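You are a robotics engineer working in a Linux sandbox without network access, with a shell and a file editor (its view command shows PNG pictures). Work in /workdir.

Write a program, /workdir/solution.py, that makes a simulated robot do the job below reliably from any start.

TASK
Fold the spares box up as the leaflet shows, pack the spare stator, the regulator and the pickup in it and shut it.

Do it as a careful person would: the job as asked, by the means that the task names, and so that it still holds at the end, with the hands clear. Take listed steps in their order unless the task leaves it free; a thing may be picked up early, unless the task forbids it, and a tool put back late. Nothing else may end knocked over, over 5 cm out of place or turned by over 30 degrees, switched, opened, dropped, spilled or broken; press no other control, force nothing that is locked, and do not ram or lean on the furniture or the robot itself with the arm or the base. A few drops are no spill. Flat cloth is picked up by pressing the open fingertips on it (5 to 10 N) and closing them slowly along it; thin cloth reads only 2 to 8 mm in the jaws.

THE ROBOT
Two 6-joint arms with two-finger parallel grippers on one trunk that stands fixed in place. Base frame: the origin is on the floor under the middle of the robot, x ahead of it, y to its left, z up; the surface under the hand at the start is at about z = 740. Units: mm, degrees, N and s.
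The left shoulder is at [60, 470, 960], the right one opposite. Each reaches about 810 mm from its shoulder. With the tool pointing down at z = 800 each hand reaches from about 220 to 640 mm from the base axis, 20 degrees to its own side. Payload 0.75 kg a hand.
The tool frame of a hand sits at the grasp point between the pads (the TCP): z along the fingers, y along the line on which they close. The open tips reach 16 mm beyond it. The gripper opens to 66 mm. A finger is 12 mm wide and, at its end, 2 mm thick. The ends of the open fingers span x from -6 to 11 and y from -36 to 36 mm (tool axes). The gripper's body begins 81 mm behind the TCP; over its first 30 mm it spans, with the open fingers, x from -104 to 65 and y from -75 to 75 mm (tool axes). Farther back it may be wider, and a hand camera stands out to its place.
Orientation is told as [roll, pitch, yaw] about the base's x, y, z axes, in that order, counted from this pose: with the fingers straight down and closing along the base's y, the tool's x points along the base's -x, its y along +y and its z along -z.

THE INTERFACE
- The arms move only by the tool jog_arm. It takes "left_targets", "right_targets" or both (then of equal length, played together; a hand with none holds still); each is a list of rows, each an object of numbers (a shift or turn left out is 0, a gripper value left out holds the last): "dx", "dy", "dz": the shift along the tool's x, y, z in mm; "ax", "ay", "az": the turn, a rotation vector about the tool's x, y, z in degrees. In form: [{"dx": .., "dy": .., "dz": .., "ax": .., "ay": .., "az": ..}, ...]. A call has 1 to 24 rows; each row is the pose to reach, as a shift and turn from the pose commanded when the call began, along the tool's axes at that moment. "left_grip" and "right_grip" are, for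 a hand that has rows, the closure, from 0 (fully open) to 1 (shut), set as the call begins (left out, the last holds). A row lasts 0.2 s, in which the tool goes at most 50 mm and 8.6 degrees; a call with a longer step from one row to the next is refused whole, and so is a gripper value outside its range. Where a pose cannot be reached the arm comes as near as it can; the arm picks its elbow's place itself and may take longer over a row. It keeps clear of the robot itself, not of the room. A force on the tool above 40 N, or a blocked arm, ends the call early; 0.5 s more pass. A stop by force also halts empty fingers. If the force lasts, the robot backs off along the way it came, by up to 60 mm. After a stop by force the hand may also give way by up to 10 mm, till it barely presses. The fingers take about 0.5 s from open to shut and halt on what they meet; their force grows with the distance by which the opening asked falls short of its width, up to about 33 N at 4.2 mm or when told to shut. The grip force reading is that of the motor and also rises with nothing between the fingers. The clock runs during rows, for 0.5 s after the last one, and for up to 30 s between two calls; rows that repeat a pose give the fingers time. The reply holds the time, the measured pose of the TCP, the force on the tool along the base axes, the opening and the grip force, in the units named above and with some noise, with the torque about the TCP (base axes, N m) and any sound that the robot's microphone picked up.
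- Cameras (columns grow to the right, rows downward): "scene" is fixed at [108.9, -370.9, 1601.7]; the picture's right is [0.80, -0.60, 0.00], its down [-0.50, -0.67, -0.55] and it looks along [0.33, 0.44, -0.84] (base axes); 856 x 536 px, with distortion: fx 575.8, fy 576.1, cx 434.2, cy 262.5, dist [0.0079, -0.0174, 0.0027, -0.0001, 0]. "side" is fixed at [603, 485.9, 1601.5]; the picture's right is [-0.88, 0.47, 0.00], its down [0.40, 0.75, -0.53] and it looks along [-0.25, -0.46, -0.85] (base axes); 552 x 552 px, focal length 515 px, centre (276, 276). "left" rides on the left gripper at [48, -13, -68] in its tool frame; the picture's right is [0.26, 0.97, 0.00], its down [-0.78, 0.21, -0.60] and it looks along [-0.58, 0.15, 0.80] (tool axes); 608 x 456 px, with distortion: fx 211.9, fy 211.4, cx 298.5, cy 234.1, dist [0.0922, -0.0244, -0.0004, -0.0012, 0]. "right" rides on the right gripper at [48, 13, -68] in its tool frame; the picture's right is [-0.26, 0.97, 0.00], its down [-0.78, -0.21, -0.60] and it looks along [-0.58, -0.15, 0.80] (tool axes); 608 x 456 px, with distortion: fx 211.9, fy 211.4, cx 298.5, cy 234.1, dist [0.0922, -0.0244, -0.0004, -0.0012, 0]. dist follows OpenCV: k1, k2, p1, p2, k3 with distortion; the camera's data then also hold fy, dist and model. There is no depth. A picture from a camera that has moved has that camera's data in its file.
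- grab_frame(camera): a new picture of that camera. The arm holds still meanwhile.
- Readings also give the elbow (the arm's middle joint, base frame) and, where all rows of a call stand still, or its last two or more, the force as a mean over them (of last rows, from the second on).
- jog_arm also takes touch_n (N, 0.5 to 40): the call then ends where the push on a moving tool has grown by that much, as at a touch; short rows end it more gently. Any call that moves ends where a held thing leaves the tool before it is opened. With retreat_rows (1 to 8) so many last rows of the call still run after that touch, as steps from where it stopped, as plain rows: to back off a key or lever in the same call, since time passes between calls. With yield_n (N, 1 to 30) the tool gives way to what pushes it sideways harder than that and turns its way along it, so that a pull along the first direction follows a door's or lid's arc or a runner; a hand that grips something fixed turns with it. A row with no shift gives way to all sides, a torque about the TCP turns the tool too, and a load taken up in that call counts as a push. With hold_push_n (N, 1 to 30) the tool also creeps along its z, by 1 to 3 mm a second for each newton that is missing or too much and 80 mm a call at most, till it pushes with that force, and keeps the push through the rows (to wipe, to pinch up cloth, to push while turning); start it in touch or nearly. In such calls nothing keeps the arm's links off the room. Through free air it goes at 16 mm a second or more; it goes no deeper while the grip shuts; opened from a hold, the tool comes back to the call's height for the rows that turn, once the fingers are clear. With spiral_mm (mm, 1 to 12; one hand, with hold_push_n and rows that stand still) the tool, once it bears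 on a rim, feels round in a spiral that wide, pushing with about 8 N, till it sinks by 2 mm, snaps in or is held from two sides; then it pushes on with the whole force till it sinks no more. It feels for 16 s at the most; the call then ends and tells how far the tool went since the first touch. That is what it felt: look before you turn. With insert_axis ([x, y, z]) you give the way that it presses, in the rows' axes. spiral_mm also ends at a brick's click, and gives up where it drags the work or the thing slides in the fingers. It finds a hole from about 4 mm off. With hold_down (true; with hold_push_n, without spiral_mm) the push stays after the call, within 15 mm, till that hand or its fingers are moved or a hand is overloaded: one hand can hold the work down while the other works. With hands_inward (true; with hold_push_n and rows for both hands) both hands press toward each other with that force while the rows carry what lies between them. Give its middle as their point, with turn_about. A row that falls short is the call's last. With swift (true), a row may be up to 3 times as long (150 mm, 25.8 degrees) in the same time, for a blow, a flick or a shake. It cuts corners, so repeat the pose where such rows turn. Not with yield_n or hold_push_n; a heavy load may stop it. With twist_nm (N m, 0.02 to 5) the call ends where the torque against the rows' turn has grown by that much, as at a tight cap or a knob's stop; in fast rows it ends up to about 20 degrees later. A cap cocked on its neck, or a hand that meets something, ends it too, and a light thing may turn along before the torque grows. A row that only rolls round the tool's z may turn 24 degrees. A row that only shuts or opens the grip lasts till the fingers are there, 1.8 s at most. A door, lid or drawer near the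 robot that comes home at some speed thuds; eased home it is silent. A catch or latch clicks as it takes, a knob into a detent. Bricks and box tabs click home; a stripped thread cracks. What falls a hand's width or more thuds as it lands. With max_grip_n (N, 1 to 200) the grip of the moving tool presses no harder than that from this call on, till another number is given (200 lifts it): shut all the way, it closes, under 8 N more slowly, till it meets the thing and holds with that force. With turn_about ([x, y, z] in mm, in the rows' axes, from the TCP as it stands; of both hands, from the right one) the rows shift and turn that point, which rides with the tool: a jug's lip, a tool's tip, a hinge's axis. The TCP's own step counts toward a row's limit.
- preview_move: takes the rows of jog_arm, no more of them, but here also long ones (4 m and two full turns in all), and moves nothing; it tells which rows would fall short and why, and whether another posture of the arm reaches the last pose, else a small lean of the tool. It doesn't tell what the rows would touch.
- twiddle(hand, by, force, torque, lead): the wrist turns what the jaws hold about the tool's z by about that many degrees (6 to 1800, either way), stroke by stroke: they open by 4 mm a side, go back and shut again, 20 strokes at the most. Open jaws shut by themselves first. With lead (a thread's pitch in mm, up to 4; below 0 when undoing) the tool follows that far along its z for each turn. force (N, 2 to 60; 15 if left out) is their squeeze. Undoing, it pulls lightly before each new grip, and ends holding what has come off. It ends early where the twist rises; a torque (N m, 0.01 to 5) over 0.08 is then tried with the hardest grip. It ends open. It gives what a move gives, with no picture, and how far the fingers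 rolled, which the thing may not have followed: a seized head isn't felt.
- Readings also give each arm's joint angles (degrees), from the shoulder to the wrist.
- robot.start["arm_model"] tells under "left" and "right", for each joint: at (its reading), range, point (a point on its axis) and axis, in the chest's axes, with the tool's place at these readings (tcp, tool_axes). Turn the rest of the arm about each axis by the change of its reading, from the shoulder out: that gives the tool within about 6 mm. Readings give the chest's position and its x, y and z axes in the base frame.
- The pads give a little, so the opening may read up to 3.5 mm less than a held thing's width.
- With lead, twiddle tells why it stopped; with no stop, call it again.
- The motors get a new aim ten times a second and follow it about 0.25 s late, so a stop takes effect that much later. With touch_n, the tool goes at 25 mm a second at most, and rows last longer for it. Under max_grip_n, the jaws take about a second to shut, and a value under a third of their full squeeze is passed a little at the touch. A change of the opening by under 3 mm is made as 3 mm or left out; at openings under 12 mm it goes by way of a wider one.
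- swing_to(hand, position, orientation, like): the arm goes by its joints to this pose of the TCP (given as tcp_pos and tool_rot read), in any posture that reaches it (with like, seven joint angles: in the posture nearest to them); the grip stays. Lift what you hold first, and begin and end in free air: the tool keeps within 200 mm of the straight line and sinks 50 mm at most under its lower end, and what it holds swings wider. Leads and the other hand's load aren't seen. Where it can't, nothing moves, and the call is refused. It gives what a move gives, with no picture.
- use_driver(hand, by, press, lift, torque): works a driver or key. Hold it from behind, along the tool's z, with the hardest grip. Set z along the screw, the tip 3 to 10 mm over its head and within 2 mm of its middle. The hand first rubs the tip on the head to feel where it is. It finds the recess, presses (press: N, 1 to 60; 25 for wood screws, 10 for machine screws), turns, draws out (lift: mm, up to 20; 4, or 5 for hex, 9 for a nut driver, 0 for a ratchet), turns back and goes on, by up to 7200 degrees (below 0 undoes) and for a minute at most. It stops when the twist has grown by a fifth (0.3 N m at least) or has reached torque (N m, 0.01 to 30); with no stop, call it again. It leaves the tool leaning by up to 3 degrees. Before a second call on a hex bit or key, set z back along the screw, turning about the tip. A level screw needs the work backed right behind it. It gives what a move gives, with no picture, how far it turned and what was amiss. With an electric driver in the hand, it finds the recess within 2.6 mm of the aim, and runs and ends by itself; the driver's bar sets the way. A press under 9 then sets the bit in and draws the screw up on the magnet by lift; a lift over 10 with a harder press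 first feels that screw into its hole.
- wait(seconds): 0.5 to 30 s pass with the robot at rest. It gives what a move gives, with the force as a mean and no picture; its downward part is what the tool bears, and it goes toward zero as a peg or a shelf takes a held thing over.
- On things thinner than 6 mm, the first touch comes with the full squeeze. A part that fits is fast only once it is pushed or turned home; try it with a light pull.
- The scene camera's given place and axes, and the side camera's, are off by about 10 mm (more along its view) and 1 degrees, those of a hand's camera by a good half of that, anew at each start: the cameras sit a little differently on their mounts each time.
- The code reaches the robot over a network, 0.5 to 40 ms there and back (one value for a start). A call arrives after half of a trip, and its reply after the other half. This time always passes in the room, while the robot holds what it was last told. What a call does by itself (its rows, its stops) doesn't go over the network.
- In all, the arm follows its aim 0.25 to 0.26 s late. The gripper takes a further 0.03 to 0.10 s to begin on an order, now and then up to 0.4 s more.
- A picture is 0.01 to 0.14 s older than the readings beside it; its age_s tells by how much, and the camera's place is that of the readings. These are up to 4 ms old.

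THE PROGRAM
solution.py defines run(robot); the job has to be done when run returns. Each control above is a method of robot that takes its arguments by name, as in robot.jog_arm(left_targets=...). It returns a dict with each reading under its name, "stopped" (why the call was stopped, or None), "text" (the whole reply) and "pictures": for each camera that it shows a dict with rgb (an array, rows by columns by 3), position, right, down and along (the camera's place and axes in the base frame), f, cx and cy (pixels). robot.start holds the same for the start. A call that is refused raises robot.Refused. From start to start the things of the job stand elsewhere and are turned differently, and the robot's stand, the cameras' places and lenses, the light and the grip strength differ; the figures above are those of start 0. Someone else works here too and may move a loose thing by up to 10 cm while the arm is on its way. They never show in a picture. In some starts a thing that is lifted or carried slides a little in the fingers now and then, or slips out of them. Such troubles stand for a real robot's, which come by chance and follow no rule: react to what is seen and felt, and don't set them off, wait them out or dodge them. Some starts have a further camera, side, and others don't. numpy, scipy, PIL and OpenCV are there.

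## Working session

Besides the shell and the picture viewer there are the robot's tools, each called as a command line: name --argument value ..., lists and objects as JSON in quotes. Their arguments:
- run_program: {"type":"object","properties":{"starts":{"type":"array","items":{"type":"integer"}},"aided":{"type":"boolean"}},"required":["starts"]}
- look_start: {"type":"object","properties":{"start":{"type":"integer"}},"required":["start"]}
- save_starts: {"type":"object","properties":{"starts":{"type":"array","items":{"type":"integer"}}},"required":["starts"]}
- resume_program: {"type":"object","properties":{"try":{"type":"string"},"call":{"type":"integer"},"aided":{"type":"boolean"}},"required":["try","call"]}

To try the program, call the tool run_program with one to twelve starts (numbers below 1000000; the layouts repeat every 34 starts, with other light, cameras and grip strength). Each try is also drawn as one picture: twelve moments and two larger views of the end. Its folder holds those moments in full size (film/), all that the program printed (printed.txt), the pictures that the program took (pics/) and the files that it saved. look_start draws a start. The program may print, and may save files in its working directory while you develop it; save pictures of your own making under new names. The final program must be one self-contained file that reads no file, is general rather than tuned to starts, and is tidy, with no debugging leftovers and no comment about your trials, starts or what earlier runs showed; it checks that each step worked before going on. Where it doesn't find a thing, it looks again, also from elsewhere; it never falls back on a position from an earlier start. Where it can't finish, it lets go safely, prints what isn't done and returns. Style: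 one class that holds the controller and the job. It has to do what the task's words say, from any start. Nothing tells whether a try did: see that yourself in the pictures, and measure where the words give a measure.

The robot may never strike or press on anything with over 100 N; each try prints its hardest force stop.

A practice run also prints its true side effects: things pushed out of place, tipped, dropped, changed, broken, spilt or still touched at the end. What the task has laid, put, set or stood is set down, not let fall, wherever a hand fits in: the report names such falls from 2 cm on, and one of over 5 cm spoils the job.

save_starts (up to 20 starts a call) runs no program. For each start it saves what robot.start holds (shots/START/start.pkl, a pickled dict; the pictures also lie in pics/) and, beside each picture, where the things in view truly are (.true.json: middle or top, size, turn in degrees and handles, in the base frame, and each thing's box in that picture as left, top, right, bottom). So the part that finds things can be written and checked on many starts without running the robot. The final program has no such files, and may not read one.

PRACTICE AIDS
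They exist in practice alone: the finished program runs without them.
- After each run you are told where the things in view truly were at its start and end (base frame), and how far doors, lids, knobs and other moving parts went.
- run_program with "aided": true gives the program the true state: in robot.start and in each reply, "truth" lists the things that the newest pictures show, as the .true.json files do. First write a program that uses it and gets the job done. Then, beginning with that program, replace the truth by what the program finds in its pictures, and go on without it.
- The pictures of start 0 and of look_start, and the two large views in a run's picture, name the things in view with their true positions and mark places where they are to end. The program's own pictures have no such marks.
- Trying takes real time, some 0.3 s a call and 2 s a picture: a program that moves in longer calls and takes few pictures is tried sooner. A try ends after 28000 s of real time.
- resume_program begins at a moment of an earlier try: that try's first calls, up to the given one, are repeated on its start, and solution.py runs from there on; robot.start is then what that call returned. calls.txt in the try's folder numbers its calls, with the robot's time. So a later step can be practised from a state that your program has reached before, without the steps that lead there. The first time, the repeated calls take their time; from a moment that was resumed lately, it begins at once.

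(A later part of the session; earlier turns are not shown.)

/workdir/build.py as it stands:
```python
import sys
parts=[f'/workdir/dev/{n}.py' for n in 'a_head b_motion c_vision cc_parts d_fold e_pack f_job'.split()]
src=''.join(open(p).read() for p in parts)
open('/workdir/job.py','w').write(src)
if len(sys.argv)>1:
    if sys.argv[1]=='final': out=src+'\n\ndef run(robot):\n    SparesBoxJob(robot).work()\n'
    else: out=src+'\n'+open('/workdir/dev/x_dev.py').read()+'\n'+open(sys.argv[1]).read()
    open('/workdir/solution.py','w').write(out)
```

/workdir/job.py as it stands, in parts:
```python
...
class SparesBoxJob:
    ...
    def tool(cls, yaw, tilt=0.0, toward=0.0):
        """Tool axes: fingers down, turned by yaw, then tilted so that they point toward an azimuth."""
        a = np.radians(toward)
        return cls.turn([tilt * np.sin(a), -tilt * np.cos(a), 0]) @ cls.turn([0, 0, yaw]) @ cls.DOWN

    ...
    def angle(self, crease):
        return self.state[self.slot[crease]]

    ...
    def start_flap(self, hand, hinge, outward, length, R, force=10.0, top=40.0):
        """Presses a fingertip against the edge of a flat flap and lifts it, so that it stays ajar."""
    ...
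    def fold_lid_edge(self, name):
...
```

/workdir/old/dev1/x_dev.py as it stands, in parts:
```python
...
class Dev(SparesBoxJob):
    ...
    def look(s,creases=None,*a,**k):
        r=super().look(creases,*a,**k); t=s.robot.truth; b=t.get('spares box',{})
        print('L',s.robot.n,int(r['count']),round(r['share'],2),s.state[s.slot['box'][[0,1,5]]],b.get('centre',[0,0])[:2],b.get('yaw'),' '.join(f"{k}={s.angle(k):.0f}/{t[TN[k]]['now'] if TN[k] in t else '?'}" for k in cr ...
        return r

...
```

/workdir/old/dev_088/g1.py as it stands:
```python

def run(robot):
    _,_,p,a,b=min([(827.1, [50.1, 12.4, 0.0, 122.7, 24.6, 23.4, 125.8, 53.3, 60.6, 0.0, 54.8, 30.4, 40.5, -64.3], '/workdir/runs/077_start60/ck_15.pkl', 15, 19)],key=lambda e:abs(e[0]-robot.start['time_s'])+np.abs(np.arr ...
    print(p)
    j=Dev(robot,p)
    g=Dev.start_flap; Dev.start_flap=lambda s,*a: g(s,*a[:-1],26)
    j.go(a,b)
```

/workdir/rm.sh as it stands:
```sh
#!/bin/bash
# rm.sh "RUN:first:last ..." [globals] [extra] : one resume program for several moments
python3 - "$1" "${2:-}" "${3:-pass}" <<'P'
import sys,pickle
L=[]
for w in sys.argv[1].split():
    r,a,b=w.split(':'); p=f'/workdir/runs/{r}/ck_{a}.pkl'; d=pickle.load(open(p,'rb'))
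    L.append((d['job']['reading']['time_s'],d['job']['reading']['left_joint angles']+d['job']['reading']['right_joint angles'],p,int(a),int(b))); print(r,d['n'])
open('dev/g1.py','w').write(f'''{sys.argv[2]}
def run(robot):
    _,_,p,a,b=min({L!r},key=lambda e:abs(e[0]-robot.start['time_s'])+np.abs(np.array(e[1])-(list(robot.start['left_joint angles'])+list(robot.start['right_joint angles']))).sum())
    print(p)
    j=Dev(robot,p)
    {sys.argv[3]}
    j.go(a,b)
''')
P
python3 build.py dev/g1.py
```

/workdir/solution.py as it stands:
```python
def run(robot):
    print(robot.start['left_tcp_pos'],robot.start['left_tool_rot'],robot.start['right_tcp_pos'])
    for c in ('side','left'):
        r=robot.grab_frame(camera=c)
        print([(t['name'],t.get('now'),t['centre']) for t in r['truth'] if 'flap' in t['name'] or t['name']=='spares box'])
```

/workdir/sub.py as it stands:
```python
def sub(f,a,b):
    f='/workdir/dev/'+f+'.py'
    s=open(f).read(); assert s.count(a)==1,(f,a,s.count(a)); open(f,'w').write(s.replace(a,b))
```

```bash
cd /workdir && PYTHONPATH=. python3 - <<'E'
from sub import sub
sub('d_fold','''    def start_flap(self, hand, hinge, outward, length, R, force=10.0, top=40.0):
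        """Presses a fingertip against the edge of a flat flap and lifts it, so that it stays ajar."""
''','''    def start_flap(self, hand, hinge, outward, length, R, force, top, overhang=0.0):
        """Presses a fingertip against the edge of a flat flap and lifts it, so that it stays ajar."""
''')
sub('d_fold','''        above = landing + (0, 0, 52) - 70 * (R[:, 2] @ out) * out
''','''        above = landing + (0, 0, 52) + (overhang - 70 * (R[:, 2] @ out)) * out
''')
sub('f_job','''        self.loose = {"back": (0, 70), "lid": (0, 70)}
        for _ in range(7):
            creased = self.angle("lid") > 12
            if creased and self.angle("back") > 24:
                return
''','''        for _ in range(7):
            creased = self.angle("lid") > 12
            if creased and self.angle("back") > 24:
                return
            if self.angle("lid") < 4:
                # A finger that misses the lid's end can press the flap open again.
                self.look({"flap": (0, 90)})
                self.fold_lid_edge("flap")
            self.loose = {"back": (0, 70), "lid": (0, 70)}
''')
sub('f_job','''144.8, self.tool(0, 16, -90), 6, 60)''','''144.8, self.tool(0, 16, -90), 6, 60, overhang=24)''')
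E
grep -n "start_flap(" dev/[df]_*.py | cut -c1-150; for d in runs/09[36]_* runs/089_*; do echo $d $(grep -o "flap=[0-9]*/[0-9]*" $d/trace.txt | tail -1 ); done | grep "/6[45]$"; sed -n 90,156p dev/x_dev.py | grep -n "def go" -A22 | cut -c1-170
```

```text
dev/d_fold.py:152:    def start_flap(self, hand, hinge, outward, length, R, force, top, overhang=0.0):
dev/f_job.py:40:                self.start_flap("left", hinge, outward, length + 0.8, self.turn([0, 0, twist]) @ R, 9, 45)
dev/f_job.py:90:                self.start_flap("right", (0, -76.6), -90, 106.8, self.tool(0, 7, 90), 8, 60)
dev/f_job.py:147:                self.start_flap("left", (0, 127.7), 90, 144.8, self.tool(0, 16, -90), 6, 60, overhang=24)
runs/093_start327 flap=65/64
runs/093_start329 flap=66/64
runs/093_start331 flap=68/65
runs/093_start332 flap=65/64
runs/096_start340 flap=66/65
runs/096_start345 flap=66/64
runs/089_start287 flap=65/64
2:    def go(s,first=0,last=99):
3-        try:
4-            for k,step in enumerate(s.steps()):
5-                if first<=k<=last:
6-                    s.ck(str(k)); s.log('=====',k,step[0],step[2:],s.reading['time_s'],time.strftime('%M:%S')); s.attempt(*step)
7-            s.ck('end'); print('DONE',s.robot.n)
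8-        except (s.Unfinished,SystemError) as e: print('GAVE UP',k,e,s.robot.n)
9-        finally: s.dump()
10-
11-    def shape(s,h,q):
12-        p,R,_,pts=s.forward(h,q); w=s.reading[h+'_width']/2
13-        B=[((-37,-75,-100),(15,75,-73)),((45,-25,-110),(65,25,-72)),((-104,-30,-140),(-60,30,-93)),((-60,-35,-165),(50,35,-100)),((-28,-30,-225),(28,30,-165))]
14-        for g in (1,-1):
15-            for (x0,x1,y0,y1,z0,z1) in ((-6,10,0,7,2,16),(-15,16,0,15,-18,2),(-25,20,2,26,-45,-18),(-30,20,4,36,-73,-45)):
16-                a,b=sorted((g*(w+y0),g*(w+y1))); B.append(((x0,a,z0),(x1,b,z1)))
17-        B=np.array(B,float); t=np.stack(np.meshgrid(*[np.linspace(0,1,4)]*3),-1).reshape(-1,3)
18-        P=(B[:,0,None]+t*(B[:,1]-B[:,0])[:,None]).reshape(-1,3)@R.T+p
19-        return p,R,B,P,pts
20-    def clear(s,courses):
21-        out={}
22-        n=len(next(iter(courses.values())))
23-        for k in sorted({*range(0,n,2),n-1}):
24-            S={h:s.shape(h,(courses[h][k] if h in courses else s.joints(h))+s.offsets(h)) for h in s.HANDS}
```

```bash
cd /workdir && ./rm.sh "096_start345:15:19" "PATIENCE=8" "bad=[-9,-3]; f=j.start_flap; j.start_flap=lambda *a,**k: f(*a,**({'overhang':bad.pop(0)} if k and bad else k))"
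```

```text
096_start345 564
```

resume_program --try "096_start345" --call 564 --aided true

```text
start 345: the program crashed; ended at 760 s after 0 calls; force stops 1, the hardest at 40 N; side effects: kit box lid is still touched; picture: runs/099_start345/film.png
truly, at the start (base frame, mm): spares box middle [319.0, 71.0, 741.0], turned 8.0 degrees; spare stator middle [540.0, -284.0, 753.0], turned 108.0 degrees; spares box inside top [318.0, 73.0, 743.0], turned 8.0 degrees; regulator middle [420.0, -217.0, 751.0], turned -24.0 degrees; pickup middle [379.0, -342.0, 750.0], turned 74.0 degrees; spares box front wall middle [332.0, -31.0, 741.0], turned to -0.0 degrees (shut 90.0, open 0.0); spares box wall top middle [336.0, -59.0, 741.0], turned to -0.0 degrees (shut 90.0, open 0.0); spares box left side middle [198.0, 55.0, 741.0], turned to -0.0 degrees (shut 90.0, open 0.0); spares box left front ear middle [211.0, -47.0, 741.0], turned to -0.0 degrees (shut 90.0, open 0.0); spares box inner wall middle [340.0, -87.0, 741.0], turned to -0.0 degrees (shut 90.0, open 0.0); spares box back wall middle [305.0, 172.0, 741.0], turned to -0.0 degrees (shut 90.0, open 0.0); spares box right side middle [440.0, 87.0, 741.0], turned to 0.0 degrees (shut 90.0, open 0.0); spares box right front ear middle [453.0, -15.0, 741.0], turned to -0.0 degrees (shut 90.0, open 0.0); spares box left back ear middle [184.0, 156.0, 741.0], turned to 0.0 degrees (shut 90.0, open 0.0); spares box right back ear middle [426.0, 188.0, 741.0], turned to 0.0 degrees (shut 90.0, open 0.0); nozzle middle [410.0, -645.0, 764.0], turned 90.0 degrees
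truly, at the end (base frame, mm): spares box middle [405.0, -79.0, 742.0], turned 2.0 degrees; spare stator middle [540.0, -284.0, 753.0], turned 108.0 degrees; spares box inside top [405.0, -78.0, 743.0], turned 2.0 degrees; regulator middle [329.0, -249.0, 751.0], turned -20.0 degrees; pickup middle [379.0, -342.0, 750.0], turned 74.0 degrees; spares box lid middle [396.0, 120.0, 741.0], turned to 0.1 degrees (shut 90.0, open 0.0); spares box back wall middle [401.0, 23.0, 741.0], turned to -0.1 degrees (shut 90.0, open 0.0); spares box right lid wing middle [488.0, 127.0, 761.0], turned to 90.4 degrees (shut 90.0, open 0.0); spares box left lid wing middle [304.0, 119.0, 761.0], turned to 89.7 degrees (shut 90.0, open 0.0); spares box right back ear middle [470.0, -2.0, 767.0], turned to 88.4 degrees (shut 90.0, open 0.0); spares box lid flap middle [393.0, 200.0, 760.0], turned to 63.9 degrees (shut 90.0, open 0.0); spares box left back ear middle [334.0, -8.0, 767.0], turned to 88.5 degrees (shut 90.0, open 0.0); spares box right side middle [502.0, -75.0, 767.0], turned to 89.9 degrees (shut 90.0, open 0.0); spares box left side middle [309.0, -84.0, 767.0], turned to 89.9 degrees (shut 90.0, open 0.0); spares box inner wall middle [408.0, -149.0, 769.0], turned to 99.3 degrees (shut 90.0, open 0.0); spares box wall top middle [408.0, -153.0, 793.0], turned to 79.8 degrees (shut 90.0, open 0.0)
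truly, parts that move: spares box front wall turns from 90 (shut) to 0 (open) degrees: -0 at the start, -2.2 to 90.6 on the way, 89.5 at the end; spares box wall top turns from 90 (shut) to 0 (open) degrees: -0 at the start, -0.6 to 98.4 on the way, 79.8 at the end; spares box left side turns from 90 (shut) to 0 (open) degrees: -0 at the start, -0 to 161.6 on the way, 89.9 at the end; spares box left front ear turns from 90 (shut) to 0 (open) degrees: -0 at the start, -78.9 to 162.8 on the way, 89.6 at the end; spares box inner wall turns from 90 (shut) to 0 (open) degrees: -0 at the start, -0.1 to 110.8 on the way, 99.3 at the end; spares box back wall turns from 90 (shut) to 0 (open) degrees: -0 at the start, -2.3 to 0.7 on the way, -0.1 at the end; spares box right side turns from 90 (shut) to 0 (open) degrees: 0 at the start, 0 to 161.2 on the way, 89.9 at the end; spares box right front ear turns from 90 (shut) to 0 (open) degrees: -0 at the start, -78.9 to 163.2 on the way, 89.6 at the end
/workdir/runs/096_start345/ck_15.pkl
Traceback (most recent call last):
  File "solution.py", line 1870, in go
    s.ck(str(k)); s.log('=====',k,step[0],step[2:],s.reading['time_s'],time.strftime('%M:%S')); s.attempt(*step)
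    ~~~~^^^^^^^^
  File "solution.py", line 1805, in ck
    pickle.dump({'job':{k:v for k,v in s.__dict__.items() if k not in('robot','views')},'n':s.robot.n,'truth':s.robot.truth},open(f'ck_{name}.pkl','wb'))
    ~~~~~~~~~~~^^^^^^^^^^^^^^^^^^^^^^^^^^^^^^^^^^^^^^^^^^^^^^^^^^^^^^^^^^^^^^^^^^^^^^^^^^^^^^^^^^^^^^^^^^^^^^^^^^^^^^^^^^^^^^^^^^^^^^^^^^^^^^^^^^^^^^^^^^
AttributeError: Can't get local object 'run.<locals>.<lambda>'

During handling of the above exception, another exception occurred:

Traceback (most recent call last):
  File "solution.py", line 1939, in run
    j.go(a,b)
    ~~~~^^^^^
  File "solution.py", line 1873, in go
    finally: s.dump()
             ~~~~~~^^
  File "solution.py", line 1811, in dump
    def dump(s): pickle.dump((s.robot.log,s.views,{k:v for k,v in s.__dict__.items() if k not in('robot','views')}),open('log.pkl','wb'))
                 ~~~~~~~~~~~^^^^^^^^^^^^^^^^^^^^^^^^^^^^^^^^^^^^^^^^^^^^^^^^^^^^^^^^^^^^^^^^^^^^^^^^^^^^^^^^^^^^^^^^^^^^^^^^^^^^^^^^^^^^^
AttributeError: Can't get local object 'run.<locals>.<lambda>'
```

```bash
cd /workdir && ./rm.sh "096_start345:15:19" "PATIENCE=8" "bad=[-9,-3]; f=Dev.start_flap; Dev.start_flap=lambda *a,**k: f(*a,**({'overhang':bad.pop(0)} if k and bad else k))"
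```

```text
096_start345 564
```

resume_program --try "096_start345" --call 564 --aided true

```text
start 345: the program ran to its end; ended at 1154 s after 279 calls; force stops 0; side effects: none; picture: runs/100_start345/film.png
truly, at the start (base frame, mm): spares box middle [319.0, 71.0, 741.0], turned 8.0 degrees; spare stator middle [540.0, -284.0, 753.0], turned 108.0 degrees; spares box inside top [318.0, 73.0, 743.0], turned 8.0 degrees; regulator middle [420.0, -217.0, 751.0], turned -24.0 degrees; pickup middle [379.0, -342.0, 750.0], turned 74.0 degrees; spares box front wall middle [332.0, -31.0, 741.0], turned to -0.0 degrees (shut 90.0, open 0.0); spares box wall top middle [336.0, -59.0, 741.0], turned to -0.0 degrees (shut 90.0, open 0.0); spares box left side middle [198.0, 55.0, 741.0], turned to -0.0 degrees (shut 90.0, open 0.0); spares box left front ear middle [211.0, -47.0, 741.0], turned to -0.0 degrees (shut 90.0, open 0.0); spares box inner wall middle [340.0, -87.0, 741.0], turned to -0.0 degrees (shut 90.0, open 0.0); spares box back wall middle [305.0, 172.0, 741.0], turned to -0.0 degrees (shut 90.0, open 0.0); spares box right side middle [440.0, 87.0, 741.0], turned to 0.0 degrees (shut 90.0, open 0.0); spares box right front ear middle [453.0, -15.0, 741.0], turned to -0.0 degrees (shut 90.0, open 0.0); spares box left back ear middle [184.0, 156.0, 741.0], turned to 0.0 degrees (shut 90.0, open 0.0); spares box right back ear middle [426.0, 188.0, 741.0], turned to 0.0 degrees (shut 90.0, open 0.0); nozzle middle [410.0, -645.0, 764.0], turned 90.0 degrees
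truly, at the end (base frame, mm): spares box middle [388.0, -86.0, 741.0], turned 2.0 degrees; spares box inside top [388.0, -85.0, 743.0], turned 2.0 degrees; spares box wall top middle [390.0, -160.0, 793.0], turned to 79.5 degrees (shut 90.0, open 0.0); spares box front wall middle [390.0, -163.0, 767.0], turned to 89.5 degrees (shut 90.0, open 0.0); spares box inner wall middle [390.0, -156.0, 769.0], turned to 99.5 degrees (shut 90.0, open 0.0); spares box lid flap middle [390.0, -151.0, 772.0], turned to 87.3 degrees (shut 90.0, open 0.0); spares box lid middle [387.0, -79.0, 793.0], turned to 92.3 degrees (shut 90.0, open 0.0); spares box left lid wing middle [295.0, -86.0, 773.0], turned to 88.3 degrees (shut 90.0, open 0.0); spares box left side middle [291.0, -90.0, 767.0], turned to 89.8 degrees (shut 90.0, open 0.0); spares box right lid wing middle [480.0, -79.0, 773.0], turned to 89.1 degrees (shut 90.0, open 0.0); spares box right side middle [484.0, -83.0, 767.0], turned to 89.8 degrees (shut 90.0, open 0.0); spares box back wall middle [385.0, -9.0, 767.0], turned to 87.5 degrees (shut 90.0, open 0.0); leaflet middle [723.0, 219.0, 873.0], turned -89.0 degrees; nozzle middle [410.0, -645.0, 764.0], turned 90.0 degrees; nozzle cap middle [326.0, -654.0, 757.0], turned 93.0 degrees; primer bottle middle [495.0, -675.0, 785.0], turned -90.0 degrees
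truly, parts that move: spares box front wall turns from 90 (shut) to 0 (open) degrees: -0 at the start, -0 to 89.8 on the way, 89.5 at the end; spares box wall top turns from 90 (shut) to 0 (open) degrees: -0 at the start, -0 to 79.9 on the way, 79.5 at the end; spares box left side turns from 90 (shut) to 0 (open) degrees: -0 at the start, -0 to 89.9 on the way, 89.8 at the end; spares box left front ear turns from 90 (shut) to 0 (open) degrees: -0 at the start, -0 to -0 on the way, -0 at the end; spares box inner wall turns from 90 (shut) to 0 (open) degrees: -0 at the start, -0 to 100.7 on the way, 99.5 at the end; spares box back wall turns from 90 (shut) to 0 (open) degrees: -0 at the start, -0.3 to 90.5 on the way, 87.5 at the end; spares box right side turns from 90 (shut) to 0 (open) degrees: 0 at the start, 0 to 89.9 on the way, 89.8 at the end; spares box right front ear turns from 90 (shut) to 0 (open) degrees: -0 at the start, -0 to 89.6 on the way, 89.6 at the end
/workdir/runs/096_start345/ck_15.pkl
DONE 843
```

```bash
cd /workdir && grep "===\|fold_back\|flap=" runs/100_start345/trace.txt | grep -v "bear\|touch" | cut -c1-150 | head -48
```

```text
564 ===== 15 raise the back wall () 759.7 58:21
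568 L fold_back:1672<attempt:1742  4 570 0.78 [407.  -80.9   1.8] [405.0, -79.0] 2.0 flap=67/64
575 L tow:1180<fold_back:1675  2 304 0.81 [405.9 -82.4   2. ] [404.0, -81.0] 3.0 
576    tow:1181<fold_back:1675 r tip [  1.8 -75.1  33.3] miss [-2.   2.2  0.7] F [-0.  0.  2.] w 36.0
578    tow:1186<fold_back:1675 r tip [ -0.8 -70.1  33.7] miss [ 0.7 -2.8  0.4] F [ 3.  2. -2.] w 8.5
584 L tow:1190<fold_back:1675  4 554 0.75 [385.7 -76.3   2.3] [384.0, -75.0] 3.0 
589 L hold:988<fold_back:1676  2 356 0.84 [385.6 -76.2   2.3] [384.0, -75.0] 3.0 
599 L start_flap:1042<fold_back:1686  2 91 0.64 [384.8 -74.5   2.2] [385.0, -73.0] 3.0 
604    start_flap:1048<fold_back:1686 l tip [ -2.3 233.8  13.5] miss [ 2.2  7.  -0.8] F [-1.  4.  6.] w 65.8
605    start_flap:1052<fold_back:1686 l tip [ -8.1 227.4  13.7] miss [ 8.  13.4 -1. ] F [-2.  2.  2.] w 65.5
607    start_flap:1055<fold_back:1686 l tip [-11.4 168.  127.1] miss [11.3  4.  10.4] F [-2.  3.  0.] w 65.5
608    start_flap:1057<fold_back:1686 l tip [ -0.2 248.7 133.3] miss [ 0.1 -2.9  2.7] F [ 3. -2. -1.] w 65.5
613 L fold_back:1690<attempt:1742  4 629 0.7 [386.8 -74.2   2.3] [385.0, -73.0] 3.0 lid=-1/0
617 L fold_back:1672<attempt:1742  4 692 0.78 [386.8 -74.1   2.3] [385.0, -73.0] 3.0 flap=26/23
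660 L fold_flap:1584<fold_lid_edge:1659  4 598 0.74 [337.8 -76.1  -0.2] [336.0, -75.0] 0.0 flap=68/67
667 L tow:1180<fold_back:1675  2 325 0.81 [337.8 -76.4  -0.2] [336.0, -76.0] 1.0 
668    tow:1181<fold_back:1675 r tip [  1.5 -73.7  33.9] miss [-1.6  0.8  0.1] F [1. 0. 3.] w 36.0
670    tow:1186<fold_back:1675 r tip [ -2.6 -73.4  32.9] miss [2.5 0.5 1.1] F [-4. -2.  3.] w 8.5
676 L tow:1190<fold_back:1675  4 546 0.71 [385.9 -78.7   2.4] [384.0, -78.0] 3.0 
681 L hold:988<fold_back:1676  2 362 0.82 [385.7 -78.6   2.4] [384.0, -78.0] 3.0 
690 L start_flap:1042<fold_back:1686  2 96 0.64 [384.9 -78.8   2.5] [384.0, -77.0] 3.0 
693    start_flap:1048<fold_back:1686 l tip [ -1.5 239.7  10.7] miss [ 1.5  1.1 -0.9] F [-2. 11.  7.] w 66.0
694    start_flap:1052<fold_back:1686 l tip [ -1.4 239.6  10.7] miss [ 1.4  1.2 -0.9] F [-4. 13.  4.] w 66.0
696    start_flap:1055<fold_back:1686 l tip [ -2.3 172.5 131.2] miss [ 2.3 -0.5  3.4] F [-2.  7.  4.] w 66.0
697    start_flap:1057<fold_back:1686 l tip [ -1.  245.1 136.4] miss [ 0.9  0.7 -0.4] F [ 3. -2. -1.] w 66.0
702 L fold_back:1690<attempt:1742  4 660 0.78 [386.1 -78.5   2.6] [384.0, -77.0] 3.0 lid=20/20
709 L hold:988<fold_back:1676  2 338 0.77 [386.1 -78.5   2.5] [384.0, -77.0] 3.0 
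718    raise_back:1265<fold_back:1679 l tip [  0.3 139.6   2.5] miss [-0.4 -2.1  3.8] F [0. 0. 0.] w 0.0
719    raise_back:1269<fold_back:1679 l tip [ 4.2 77.6 52.2] miss [-4.3  1.1 -9. ] F [-3.  7. 10.] w 0.0
720    raise_back:1270<fold_back:1679 l tip [ -0.5 202.7  57.1] miss [ 0.4 -1.2  1.6] F [ 3. -2. -2.] w 0.0
726 L fold_back:1682<attempt:1742  4 551 0.7 [390.9 -80.5   0.9] [389.0, -79.0] 2.0 back=35/38 lid=45/42
726 ===== 16 pack the stator ('stator',) 959.4 01:12
751 ===== 17 pack the regulator ('regulator',) 993.8 01:38
778 ===== 18 pack the pickup ('pickup',) 1031.6 02:01
799 ===== 19 shut the box () 1059.4 02:21
```

```bash
cd /workdir && python3 build.py final && cp solution.py old/final_101.py && wc -l solution.py && awk 'length>120' solution.py | wc -l; diff old/final_097.py solution.py
```

```text
1778 solution.py
0
1034c1034
<     def start_flap(self, hand, hinge, outward, length, R, force=10.0, top=40.0):
---
>     def start_flap(self, hand, hinge, outward, length, R, force, top, overhang=0.0):
1039c1039
<         above = landing + (0, 0, 52) - 70 * (R[:, 2] @ out) * out
---
>         above = landing + (0, 0, 52) + (overhang - 70 * (R[:, 2] @ out)) * out
1666d1665
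<         self.loose = {"back": (0, 70), "lid": (0, 70)}
1670a1670,1674
>             if self.angle("lid") < 4:
>                 # A finger that misses the lid's end can press the flap open again.
>                 self.look({"flap": (0, 90)})
>                 self.fold_lid_edge("flap")
>             self.loose = {"back": (0, 70), "lid": (0, 70)}
1682c1686
<                 self.start_flap("left", (0, 127.7), 90, 144.8, self.tool(0, 16, -90), 6, 60)
---
>                 self.start_flap("left", (0, 127.7), 90, 144.8, self.tool(0, 16, -90), 6, 60, overhang=24)
```

run_program --starts '[1012,1013,1014,1015,1016,1017,1018,1019,1020,1021,1022,1036]'

```text
start 1012: the program ran to its end; ended at 1135 s after 834 calls; force stops 1, the hardest at 40 N; side effects: none; picture: runs/101_start1012/film.png
truly, at the start (base frame, mm): spares box middle [379.0, 133.0, 741.0], turned -2.0 degrees; spare stator middle [486.0, -184.0, 753.0], turned -84.0 degrees; spares box inside top [379.0, 135.0, 743.0], turned -2.0 degrees; regulator middle [385.0, -225.0, 751.0], turned 98.0 degrees; pickup middle [379.0, -114.0, 750.0], turned -70.0 degrees; spares box left side middle [257.0, 138.0, 741.0], turned to 0.0 degrees (shut 90.0, open 0.0); spares box front wall middle [376.0, 31.0, 741.0], turned to -0.0 degrees (shut 90.0, open 0.0); spares box back wall middle [383.0, 235.0, 741.0], turned to -0.0 degrees (shut 90.0, open 0.0); spares box left front ear middle [254.0, 35.0, 741.0], turned to -0.0 degrees (shut 90.0, open 0.0); spares box left back ear middle [261.0, 239.0, 741.0], turned to 0.0 degrees (shut 90.0, open 0.0); spares box wall top middle [375.0, 2.0, 741.0], turned to -0.0 degrees (shut 90.0, open 0.0); spares box inner wall middle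 [373.0, -26.0, 741.0], turned to -0.0 degrees (shut 90.0, open 0.0); spares box right side middle [501.0, 129.0, 741.0], turned to 0.0 degrees (shut 90.0, open 0.0); spares box right front ear middle [498.0, 26.0, 741.0], turned to -0.0 degrees (shut 90.0, open 0.0); spares box right back ear middle [505.0, 230.0, 741.0], turned to 0.0 degrees (shut 90.0, open 0.0); spares box lid middle [387.0, 332.0, 741.0], turned to 0.0 degrees (shut 90.0, open 0.0)
truly, at the end (base frame, mm): spares box middle [393.0, -87.0, 741.0], turned 1.0 degrees; spares box inside top [393.0, -85.0, 743.0], turned 1.0 degrees; spares box wall top middle [394.0, -160.0, 793.0], turned to 80.2 degrees (shut 90.0, open 0.0); spares box front wall middle [395.0, -163.0, 767.0], turned to 89.5 degrees (shut 90.0, open 0.0); spares box lid flap middle [394.0, -152.0, 775.0], turned to 88.4 degrees (shut 90.0, open 0.0); spares box inner wall middle [394.0, -156.0, 769.0], turned to 98.9 degrees (shut 90.0, open 0.0); spares box lid middle [393.0, -79.0, 794.0], turned to 91.0 degrees (shut 90.0, open 0.0); spares box left lid wing middle [300.0, -85.0, 775.0], turned to 88.2 degrees (shut 90.0, open 0.0); spares box left side middle [296.0, -89.0, 767.0], turned to 89.8 degrees (shut 90.0, open 0.0); spares box right lid wing middle [485.0, -81.0, 775.0], turned to 88.8 degrees (shut 90.0, open 0.0); spares box right side middle [490.0, -85.0, 767.0], turned to 89.7 degrees (shut 90.0, open 0.0); spares box back wall middle [391.0, -9.0, 767.0], turned to 87.4 degrees (shut 90.0, open 0.0); nozzle cap middle [376.0, -604.0, 757.0], turned 93.0 degrees; nozzle cap middle [310.0, -604.0, 757.0], turned 90.0 degrees; nozzle middle [460.0, -595.0, 764.0], turned 90.0 degrees; nozzle middle [460.0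, -645.0, 764.0], turned 90.0 degrees
truly, parts that move: spares box left side turns from 90 (shut) to 0 (open) degrees: 0 at the start, 0 to 161.8 on the way, 89.8 at the end; spares box front wall turns from 90 (shut) to 0 (open) degrees: -0 at the start, -4.4 to 90.6 on the way, 89.5 at the end; spares box back wall turns from 90 (shut) to 0 (open) degrees: -0 at the start, -2 to 90.5 on the way, 87.4 at the end; spares box left front ear turns from 90 (shut) to 0 (open) degrees: -0 at the start, -78.9 to 163 on the way, 89.6 at the end; spares box left back ear turns from 90 (shut) to 0 (open) degrees: 0 at the start, -78.9 to 162.2 on the way, 89.4 at the end; spares box wall top turns from 90 (shut) to 0 (open) degrees: -0 at the start, -0.6 to 98.5 on the way, 80.2 at the end; spares box inner wall turns from 90 (shut) to 0 (open) degrees: -0 at the start, -0.1 to 108.9 on the way, 98.9 at the end; spares box right side turns from 90 (shut) to 0 (open) degrees: 0 at the start, 0 to 161.1 on the way, 89.7 at the end
Trying to raise the near side: stopped in row 3 (right hand): the force on the tool passed its limit at 40 N (the readings are from after the stop); the commanded pose is now the measured one.
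The box is folded, packed and shut.

start 1013: the program ran to its end; ended at 1027 s after 742 calls; force stops 0; side effects: none; picture: runs/101_start1013/film.png
truly, at the start (base frame, mm): spares box middle [385.0, 11.0, 741.0], turned 21.0 degrees; spare stator middle [524.0, -324.0, 753.0], turned -143.0 degrees; spares box inside top [384.0, 13.0, 743.0], turned 21.0 degrees; regulator middle [374.0, -292.0, 751.0], turned 101.0 degrees; pickup middle [486.0, -209.0, 750.0], turned 10.0 degrees; spares box back wall middle [349.0, 107.0, 741.0], turned to -0.0 degrees (shut 90.0, open 0.0); spares box left side middle [270.0, -31.0, 741.0], turned to 0.0 degrees (shut 90.0, open 0.0); spares box front wall middle [421.0, -84.0, 741.0], turned to -0.0 degrees (shut 90.0, open 0.0); spares box left back ear middle [235.0, 64.0, 741.0], turned to 0.0 degrees (shut 90.0, open 0.0); spares box wall top middle [431.0, -111.0, 741.0], turned to -0.0 degrees (shut 90.0, open 0.0); spares box left front ear middle [306.0, -127.0, 741.0], turned to -0.0 degrees (shut 90.0, open 0.0); spares box right side middle [499.0, 54.0, 741.0], turned to 0.0 degrees (shut 90.0, open 0.0); spares box right back ear middle [463.0, 150.0, 741.0], turned to 0.0 degrees (shut 90.0, open 0.0); spares box inner wall middle [441.0, -138.0, 741.0], turned to -0.0 degrees (shut 90.0, open 0.0); spares box lid middle [315.0, 198.0, 741.0], turned to 0.0 degrees (shut 90.0, open 0.0); spares box right front ear middle [535.0, -42.0, 741.0], turned to -0.0 degrees (shut 90.0, open 0.0)
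truly, at the end (base frame, mm): spares box middle [387.0, -82.0, 741.0], turned 2.0 degrees; spares box inside top [387.0, -80.0, 743.0], turned 2.0 degrees; spares box wall top middle [389.0, -156.0, 793.0], turned to 81.0 degrees (shut 90.0, open 0.0); spares box front wall middle [389.0, -159.0, 767.0], turned to 89.5 degrees (shut 90.0, open 0.0); spares box lid flap middle [389.0, -147.0, 774.0], turned to 88.2 degrees (shut 90.0, open 0.0); spares box inner wall middle [389.0, -152.0, 768.0], turned to 98.1 degrees (shut 90.0, open 0.0); spares box lid middle [387.0, -75.0, 794.0], turned to 91.4 degrees (shut 90.0, open 0.0); spares box left lid wing middle [294.0, -81.0, 775.0], turned to 88.6 degrees (shut 90.0, open 0.0); spares box left side middle [290.0, -85.0, 767.0], turned to 89.9 degrees (shut 90.0, open 0.0); spares box right lid wing middle [479.0, -75.0, 775.0], turned to 89.0 degrees (shut 90.0, open 0.0); spares box right side middle [483.0, -79.0, 767.0], turned to 89.8 degrees (shut 90.0, open 0.0); spares box back wall middle [384.0, -4.0, 767.0], turned to 87.4 degrees (shut 90.0, open 0.0); leaflet middle [693.0, 198.0, 873.0], turned -99.0 degrees; nozzle middle [410.0, -695.0, 764.0], turned 90.0 degrees; nozzle cap middle [326.0, -704.0, 757.0], turned 93.0 degrees
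truly, parts that move: spares box back wall turns from 90 (shut) to 0 (open) degrees: -0 at the start, -4.2 to 90.5 on the way, 87.4 at the end; spares box left side turns from 90 (shut) to 0 (open) degrees: 0 at the start, 0 to 161.5 on the way, 89.9 at the end; spares box front wall turns from 90 (shut) to 0 (open) degrees: -0 at the start, -2.2 to 90.6 on the way, 89.5 at the end; spares box left back ear turns from 90 (shut) to 0 (open) degrees: 0 at the start, -78.9 to 163.6 on the way, 89.4 at the end; spares box wall top turns from 90 (shut) to 0 (open) degrees: -0 at the start, -0.5 to 98.4 on the way, 81 at the end; spares box left front ear turns from 90 (shut) to 0 (open) degrees: -0 at the start, -78.9 to 164.7 on the way, 89.6 at the end; spares box right side turns from 90 (shut) to 0 (open) degrees: 0 at the start, 0 to 161.1 on the way, 89.8 at the end; spares box right back ear turns from 90 (shut) to 0 (open) degrees: 0 at the start, -78.3 to 164.6 on the way, 89.4 at the end
The box is folded, packed and shut.

start 1014: the program ran to its end; ended at 1103 s after 803 calls; force stops 0; side effects: none; picture: runs/101_start1014/film.png
truly, at the start (base frame, mm): spares box middle [417.0, 54.0, 741.0], turned 37.0 degrees; spare stator middle [587.0, -237.0, 753.0], turned -157.0 degrees; spares box inside top [416.0, 55.0, 743.0], turned 37.0 degrees; regulator middle [433.0, -309.0, 751.0], turned 101.0 degrees; pickup middle [294.0, -228.0, 750.0], turned 107.0 degrees; spares box left back ear middle [258.0, 61.0, 741.0], turned to 0.0 degrees (shut 90.0, open 0.0); spares box left side middle [319.0, -20.0, 741.0], turned to 0.0 degrees (shut 90.0, open 0.0); spares box back wall middle [355.0, 135.0, 741.0], turned to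 -0.0 degrees (shut 90.0, open 0.0); spares box left lid wing middle [205.0, 148.0, 741.0], turned to 0.0 degrees (shut 90.0, open 0.0); spares box left front ear middle [381.0, -102.0, 741.0], turned to -0.0 degrees (shut 90.0, open 0.0); spares box lid middle [296.0, 213.0, 741.0], turned to -0.0 degrees (shut 90.0, open 0.0); spares box front wall middle [478.0, -28.0, 741.0], turned to -0.0 degrees (shut 90.0, open 0.0); spares box wall top middle [496.0, -51.0, 741.0], turned to -0.0 degrees (shut 90.0, open 0.0); spares box right back ear middle [452.0, 208.0, 741.0], turned to 0.0 degrees (shut 90.0, open 0.0); spares box right side middle [514.0, 127.0, 741.0], turned to -0.0 degrees (shut 90.0, open 0.0); spares box inner wall middle [513.0, -74.0, 741.0], turned to -0.0 degrees (shut 90.0, open 0.0)
truly, at the end (base frame, mm): spares box middle [385.0, -93.0, 741.0], turned 0.0 degrees; spares box inside top [385.0, -91.0, 743.0], turned 0.0 degrees; spares box wall top middle [385.0, -166.0, 793.0], turned to 80.4 degrees (shut 90.0, open 0.0); spares box front wall middle [385.0, -169.0, 767.0], turned to 89.5 degrees (shut 90.0, open 0.0); spares box inner wall middle [385.0, -162.0, 769.0], turned to 98.7 degrees (shut 90.0, open 0.0); spares box lid flap middle [385.0, -158.0, 772.0], turned to 87.4 degrees (shut 90.0, open 0.0); spares box lid middle [385.0, -85.0, 793.0], turned to 92.3 degrees (shut 90.0, open 0.0); spares box left lid wing middle [293.0, -89.0, 773.0], turned to 89.4 degrees (shut 90.0, open 0.0); spares box left side middle [288.0, -93.0, 767.0], turned to 89.5 degrees (shut 90.0, open 0.0); spares box right lid wing middle [475.0, -88.0, 773.0], turned to 94.7 degrees (shut 90.0, open 0.0); spares box right side middle [481.0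, -92.0, 767.0], turned to 89.5 degrees (shut 90.0, open 0.0); spares box back wall middle [385.0, -15.0, 767.0], turned to 87.5 degrees (shut 90.0, open 0.0); nozzle cap middle [376.0, -704.0, 757.0], turned 93.0 degrees; nozzle cap middle [310.0, -704.0, 757.0], turned 90.0 degrees; nozzle middle [460.0, -695.0, 764.0], turned 90.0 degrees
truly, parts that move: spares box left back ear turns from 90 (shut) to 0 (open) degrees: 0 at the start, -78.9 to 163.2 on the way, 89.4 at the end; spares box left side turns from 90 (shut) to 0 (open) degrees: 0 at the start, 0 to 161.4 on the way, 89.5 at the end; spares box back wall turns from 90 (shut) to 0 (open) degrees: -0 at the start, -2.3 to 90.5 on the way, 87.5 at the end; spares box left lid wing turns from 90 (shut) to 0 (open) degrees: 0 at the start, 0 to 172 on the way, 89.4 at the end; spares box left front ear turns from 90 (shut) to 0 (open) degrees: -0 at the start, -78.8 to 160.9 on the way, 89.6 at the end; spares box lid turns from 90 (shut) to 0 (open) degrees: -0 at the start, -0.5 to 92.7 on the way, 92.3 at the end; spares box front wall turns from 90 (shut) to 0 (open) degrees: -0 at the start, -2 to 90.6 on the way, 89.5 at the end; spares box wall top turns from 90 (shut) to 0 (open) degrees: -0 at the start, -0.4 to 98.4 on the way, 80.4 at the end
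Trying to pack the stator: the jaws missed the stator.
The box is folded, packed and shut.

start 1015: the program ran to its end; ended at 1038 s after 745 calls; force stops 0; side effects: none; picture: runs/101_start1015/film.png
truly, at the start (base frame, mm): spares box middle [328.0, 116.0, 741.0], turned 19.0 degrees; spare stator middle [325.0, -299.0, 753.0], turned -151.0 degrees; spares box inside top [328.0, 118.0, 743.0], turned 19.0 degrees; regulator middle [359.0, -182.0, 751.0], turned -76.0 degrees; pickup middle [484.0, -172.0, 750.0], turned -163.0 degrees; spares box left side middle [213.0, 77.0, 741.0], turned to 0.0 degrees (shut 90.0, open 0.0); spares box left front ear middle [246.0, -20.0, 741.0], turned to -0.0 degrees (shut 90.0, open 0.0); spares box front wall middle [361.0, 20.0, 741.0], turned to -0.0 degrees (shut 90.0, open 0.0); spares box left back ear middle [180.0, 173.0, 741.0], turned to 0.0 degrees (shut 90.0, open 0.0); spares box back wall middle [295.0, 213.0, 741.0], turned to -0.0 degrees (shut 90.0, open 0.0); spares box wall top middle [371.0, -8.0, 741.0], turned to -0.0 degrees (shut 90.0, open 0.0); spares box inner wall middle [380.0, -34.0, 741.0], turned to -0.0 degrees (shut 90.0, open 0.0); spares box right side middle [444.0, 156.0, 741.0], turned to 0.0 degrees (shut 90.0, open 0.0); spares box right front ear middle [477.0, 59.0, 741.0], turned to -0.0 degrees (shut 90.0, open 0.0); spares box left lid wing middle [157.0, 272.0, 741.0], turned to 0.0 degrees (shut 90.0, open 0.0); spares box right back ear middle [411.0, 252.0, 741.0], turned to 0.0 degrees (shut 90.0, open 0.0)
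truly, at the end (base frame, mm): spares box middle [391.0, -87.0, 741.0], turned 0.0 degrees; spares box inside top [391.0, -85.0, 743.0], turned 0.0 degrees; spares box wall top middle [391.0, -161.0, 793.0], turned to 81.2 degrees (shut 90.0, open 0.0); spares box front wall middle [391.0, -164.0, 767.0], turned to 89.5 degrees (shut 90.0, open 0.0); spares box lid flap middle [391.0, -152.0, 773.0], turned to 87.7 degrees (shut 90.0, open 0.0); spares box inner wall middle [391.0, -157.0, 768.0], turned to 97.9 degrees (shut 90.0, open 0.0); spares box lid middle [391.0, -80.0, 793.0], turned to 91.9 degrees (shut 90.0, open 0.0); spares box left lid wing middle [298.0, -83.0, 774.0], turned to 88.5 degrees (shut 90.0, open 0.0); spares box left side middle [294.0, -87.0, 767.0], turned to 89.9 degrees (shut 90.0, open 0.0); spares box right lid wing middle [483.0, -83.0, 774.0], turned to 89.4 degrees (shut 90.0, open 0.0); spares box right side middle [487.0, -87.0, 767.0], turned to 89.8 degrees (shut 90.0, open 0.0); spares box back wall middle [391.0, -9.0, 767.0], turned to 87.5 degrees (shut 90.0, open 0.0); leaflet middle [649.0, 120.0, 873.0], turned -82.0 degrees; nozzle middle [360.0, -645.0, 764.0], turned 90.0 degrees; primer bottle middle [445.0, -675.0, 785.0], turned -90.0 degrees; nozzle cap middle [210.0, -654.0, 757.0], turned 90.0 degrees
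truly, parts that move: spares box left side turns from 90 (shut) to 0 (open) degrees: 0 at the start, 0 to 162 on the way, 89.9 at the end; spares box left front ear turns from 90 (shut) to 0 (open) degrees: -0 at the start, -78.9 to 163.5 on the way, 89.6 at the end; spares box front wall turns from 90 (shut) to 0 (open) degrees: -0 at the start, -4 to 90.6 on the way, 89.5 at the end; spares box left back ear turns from 90 (shut) to 0 (open) degrees: 0 at the start, -78.9 to 163.2 on the way, 89.5 at the end; spares box back wall turns from 90 (shut) to 0 (open) degrees: -0 at the start, -2.8 to 90.5 on the way, 87.5 at the end; spares box wall top turns from 90 (shut) to 0 (open) degrees: -0 at the start, -0.6 to 98.4 on the way, 81.2 at the end; spares box inner wall turns from 90 (shut) to 0 (open) degrees: -0 at the start, -0 to 109.8 on the way, 97.9 at the end; spares box right side turns from 90 (shut) to 0 (open) degrees: 0 at the start, 0 to 161.1 on the way, 89.8 at the end
The box is folded, packed and shut.

start 1016: the program ran to its end; ended at 1019 s after 720 calls; force stops 0; side effects: none; picture: runs/101_start1016/film.png
truly, at the start (base frame, mm): spares box middle [381.0, -17.0, 741.0], turned 35.0 degrees; spare stator middle [502.0, -373.0, 753.0], turned 78.0 degrees; spares box inside top [380.0, -16.0, 743.0], turned 35.0 degrees; regulator middle [294.0, -235.0, 751.0], turned -1.0 degrees; pickup middle [337.0, -368.0, 750.0], turned 32.0 degrees; spares box left back ear middle [223.0, -4.0, 741.0], turned to 0.0 degrees (shut 90.0, open 0.0); spares box left side middle [282.0, -88.0, 741.0], turned to 0.0 degrees (shut 90.0, open 0.0); spares box back wall middle [322.0, 66.0, 741.0], turned to -0.0 degrees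 (shut 90.0, open 0.0); spares box left lid wing middle [173.0, 84.0, 741.0], turned to 0.0 degrees (shut 90.0, open 0.0); spares box lid middle [266.0, 146.0, 741.0], turned to -0.0 degrees (shut 90.0, open 0.0); spares box left front ear middle [341.0, -171.0, 741.0], turned to -0.0 degrees (shut 90.0, open 0.0); spares box front wall middle [440.0, -101.0, 741.0], turned to -0.0 degrees (shut 90.0, open 0.0); spares box right back ear middle [422.0, 136.0, 741.0], turned to 0.0 degrees (shut 90.0, open 0.0); spares box wall top middle [457.0, -124.0, 741.0], turned to -0.0 degrees (shut 90.0, open 0.0); spares box right side middle [481.0, 53.0, 741.0], turned to 0.0 degrees (shut 90.0, open 0.0); spares box inner wall middle [473.0, -148.0, 741.0], turned to -0.0 degrees (shut 90.0, open 0.0)
truly, at the end (base frame, mm): spares box middle [391.0, -83.0, 741.0], turned 0.0 degrees; spares box inside top [391.0, -81.0, 743.0], turned 0.0 degrees; spares box wall top middle [391.0, -156.0, 793.0], turned to 80.2 degrees (shut 90.0, open 0.0); spares box front wall middle [391.0, -160.0, 767.0], turned to 89.5 degrees (shut 90.0, open 0.0); spares box lid flap middle [391.0, -148.0, 774.0], turned to 88.2 degrees (shut 90.0, open 0.0); spares box inner wall middle [391.0, -152.0, 769.0], turned to 98.9 degrees (shut 90.0, open 0.0); spares box lid middle [391.0, -75.0, 794.0], turned to 91.4 degrees (shut 90.0, open 0.0); spares box left lid wing middle [298.0, -80.0, 775.0], turned to 88.5 degrees (shut 90.0, open 0.0); spares box left side middle [294.0, -83.0, 767.0], turned to 89.9 degrees (shut 90.0, open 0.0); spares box right lid wing middle [483.0, -78.0, 775.0], turned to 89.3 degrees (shut 90.0, open 0.0); spares box right side middle [487.0, -82.0, 767.0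], turned to 89.8 degrees (shut 90.0, open 0.0); spares box back wall middle [390.0, -5.0, 767.0], turned to 87.4 degrees (shut 90.0, open 0.0)
truly, parts that move: spares box left back ear turns from 90 (shut) to 0 (open) degrees: 0 at the start, -78.9 to 163.1 on the way, 89.4 at the end; spares box left side turns from 90 (shut) to 0 (open) degrees: 0 at the start, 0 to 161.7 on the way, 89.9 at the end; spares box back wall turns from 90 (shut) to 0 (open) degrees: -0 at the start, -3.7 to 90.5 on the way, 87.4 at the end; spares box left lid wing turns from 90 (shut) to 0 (open) degrees: 0 at the start, 0 to 172 on the way, 88.5 at the end; spares box lid turns from 90 (shut) to 0 (open) degrees: -0 at the start, -0.3 to 92.3 on the way, 91.4 at the end; spares box left front ear turns from 90 (shut) to 0 (open) degrees: -0 at the start, -78.9 to 163.6 on the way, 89.6 at the end; spares box front wall turns from 90 (shut) to 0 (open) degrees: -0 at the start, -2.3 to 90.6 on the way, 89.5 at the end; spares box right back ear turns from 90 (shut) to 0 (open) degrees: 0 at the start, -78.4 to 164.8 on the way, 89.4 at the end
The box is folded, packed and shut.

start 1017: the program ran to its end; ended at 1008 s after 750 calls; force stops 0; side effects: none; picture: runs/101_start1017/film.png
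truly, at the start (base frame, mm): spares box middle [402.0, 1.0, 741.0], turned -8.0 degrees; spare stator middle [501.0, -254.0, 753.0], turned 130.0 degrees; spares box inside top [402.0, 3.0, 743.0], turned -8.0 degrees; regulator middle [375.0, -245.0, 751.0], turned -80.0 degrees; pickup middle [308.0, -364.0, 750.0], turned -131.0 degrees; spares box left side middle [281.0, 18.0, 741.0], turned to 0.0 degrees (shut 90.0, open 0.0); spares box front wall middle [387.0, -100.0, 741.0], turned to -0.0 degrees (shut 90.0, open 0.0); spares box left front ear middle [266.0, -83.0, 741.0], turned to -0.0 degrees (shut 90.0, open 0.0); spares box back wall middle [416.0, 102.0, 741.0], turned to -0.0 degrees (shut 90.0, open 0.0); spares box wall top middle [383.0, -129.0, 741.0], turned to -0.0 degrees (shut 90.0, open 0.0); spares box left back ear middle [295.0, 119.0, 741.0], turned to 0.0 degrees (shut 90.0, open 0.0); spares box inner wall middle [379.0, -157.0, 741.0], turned to -0.0 degrees (shut 90.0, open 0.0); spares box right side middle [523.0, -16.0, 741.0], turned to 0.0 degrees (shut 90.0, open 0.0); spares box right front ear middle [508.0, -118.0, 741.0], turned to -0.0 degrees (shut 90.0, open 0.0); spares box right back ear middle [537.0, 84.0, 741.0], turned to 0.0 degrees (shut 90.0, open 0.0); spares box lid middle [430.0, 198.0, 741.0], turned to 0.0 degrees (shut 90.0, open 0.0)
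truly, at the end (base frame, mm): spares box middle [389.0, -82.0, 741.0], turned 1.0 degrees; spares box inside top [389.0, -80.0, 743.0], turned 1.0 degrees; spares box wall top middle [390.0, -156.0, 793.0], turned to 80.1 degrees (shut 90.0, open 0.0); spares box front wall middle [390.0, -159.0, 767.0], turned to 89.5 degrees (shut 90.0, open 0.0); spares box lid flap middle [390.0, -147.0, 773.0], turned to 87.7 degrees (shut 90.0, open 0.0); spares box inner wall middle [390.0, -152.0, 769.0], turned to 98.9 degrees (shut 90.0, open 0.0); spares box lid middle [389.0, -75.0, 793.0], turned to 92.0 degrees (shut 90.0, open 0.0); spares box left lid wing middle [296.0, -80.0, 774.0], turned to 88.4 degrees (shut 90.0, open 0.0); spares box left side middle [292.0, -84.0, 767.0], turned to 89.9 degrees (shut 90.0, open 0.0); spares box right side middle [485.0, -80.0, 767.0], turned to 89.8 degrees (shut 90.0, open 0.0); spares box back wall middle [387.0, -4.0, 767.0], turned to 87.5 degrees (shut 90.0, open 0.0); leaflet middle [679.0, 42.0, 873.0], turned -97.0 degrees; nozzle middle [410.0, -695.0, 764.0], turned 90.0 degrees; nozzle cap middle [326.0, -704.0, 757.0], turned 93.0 degrees
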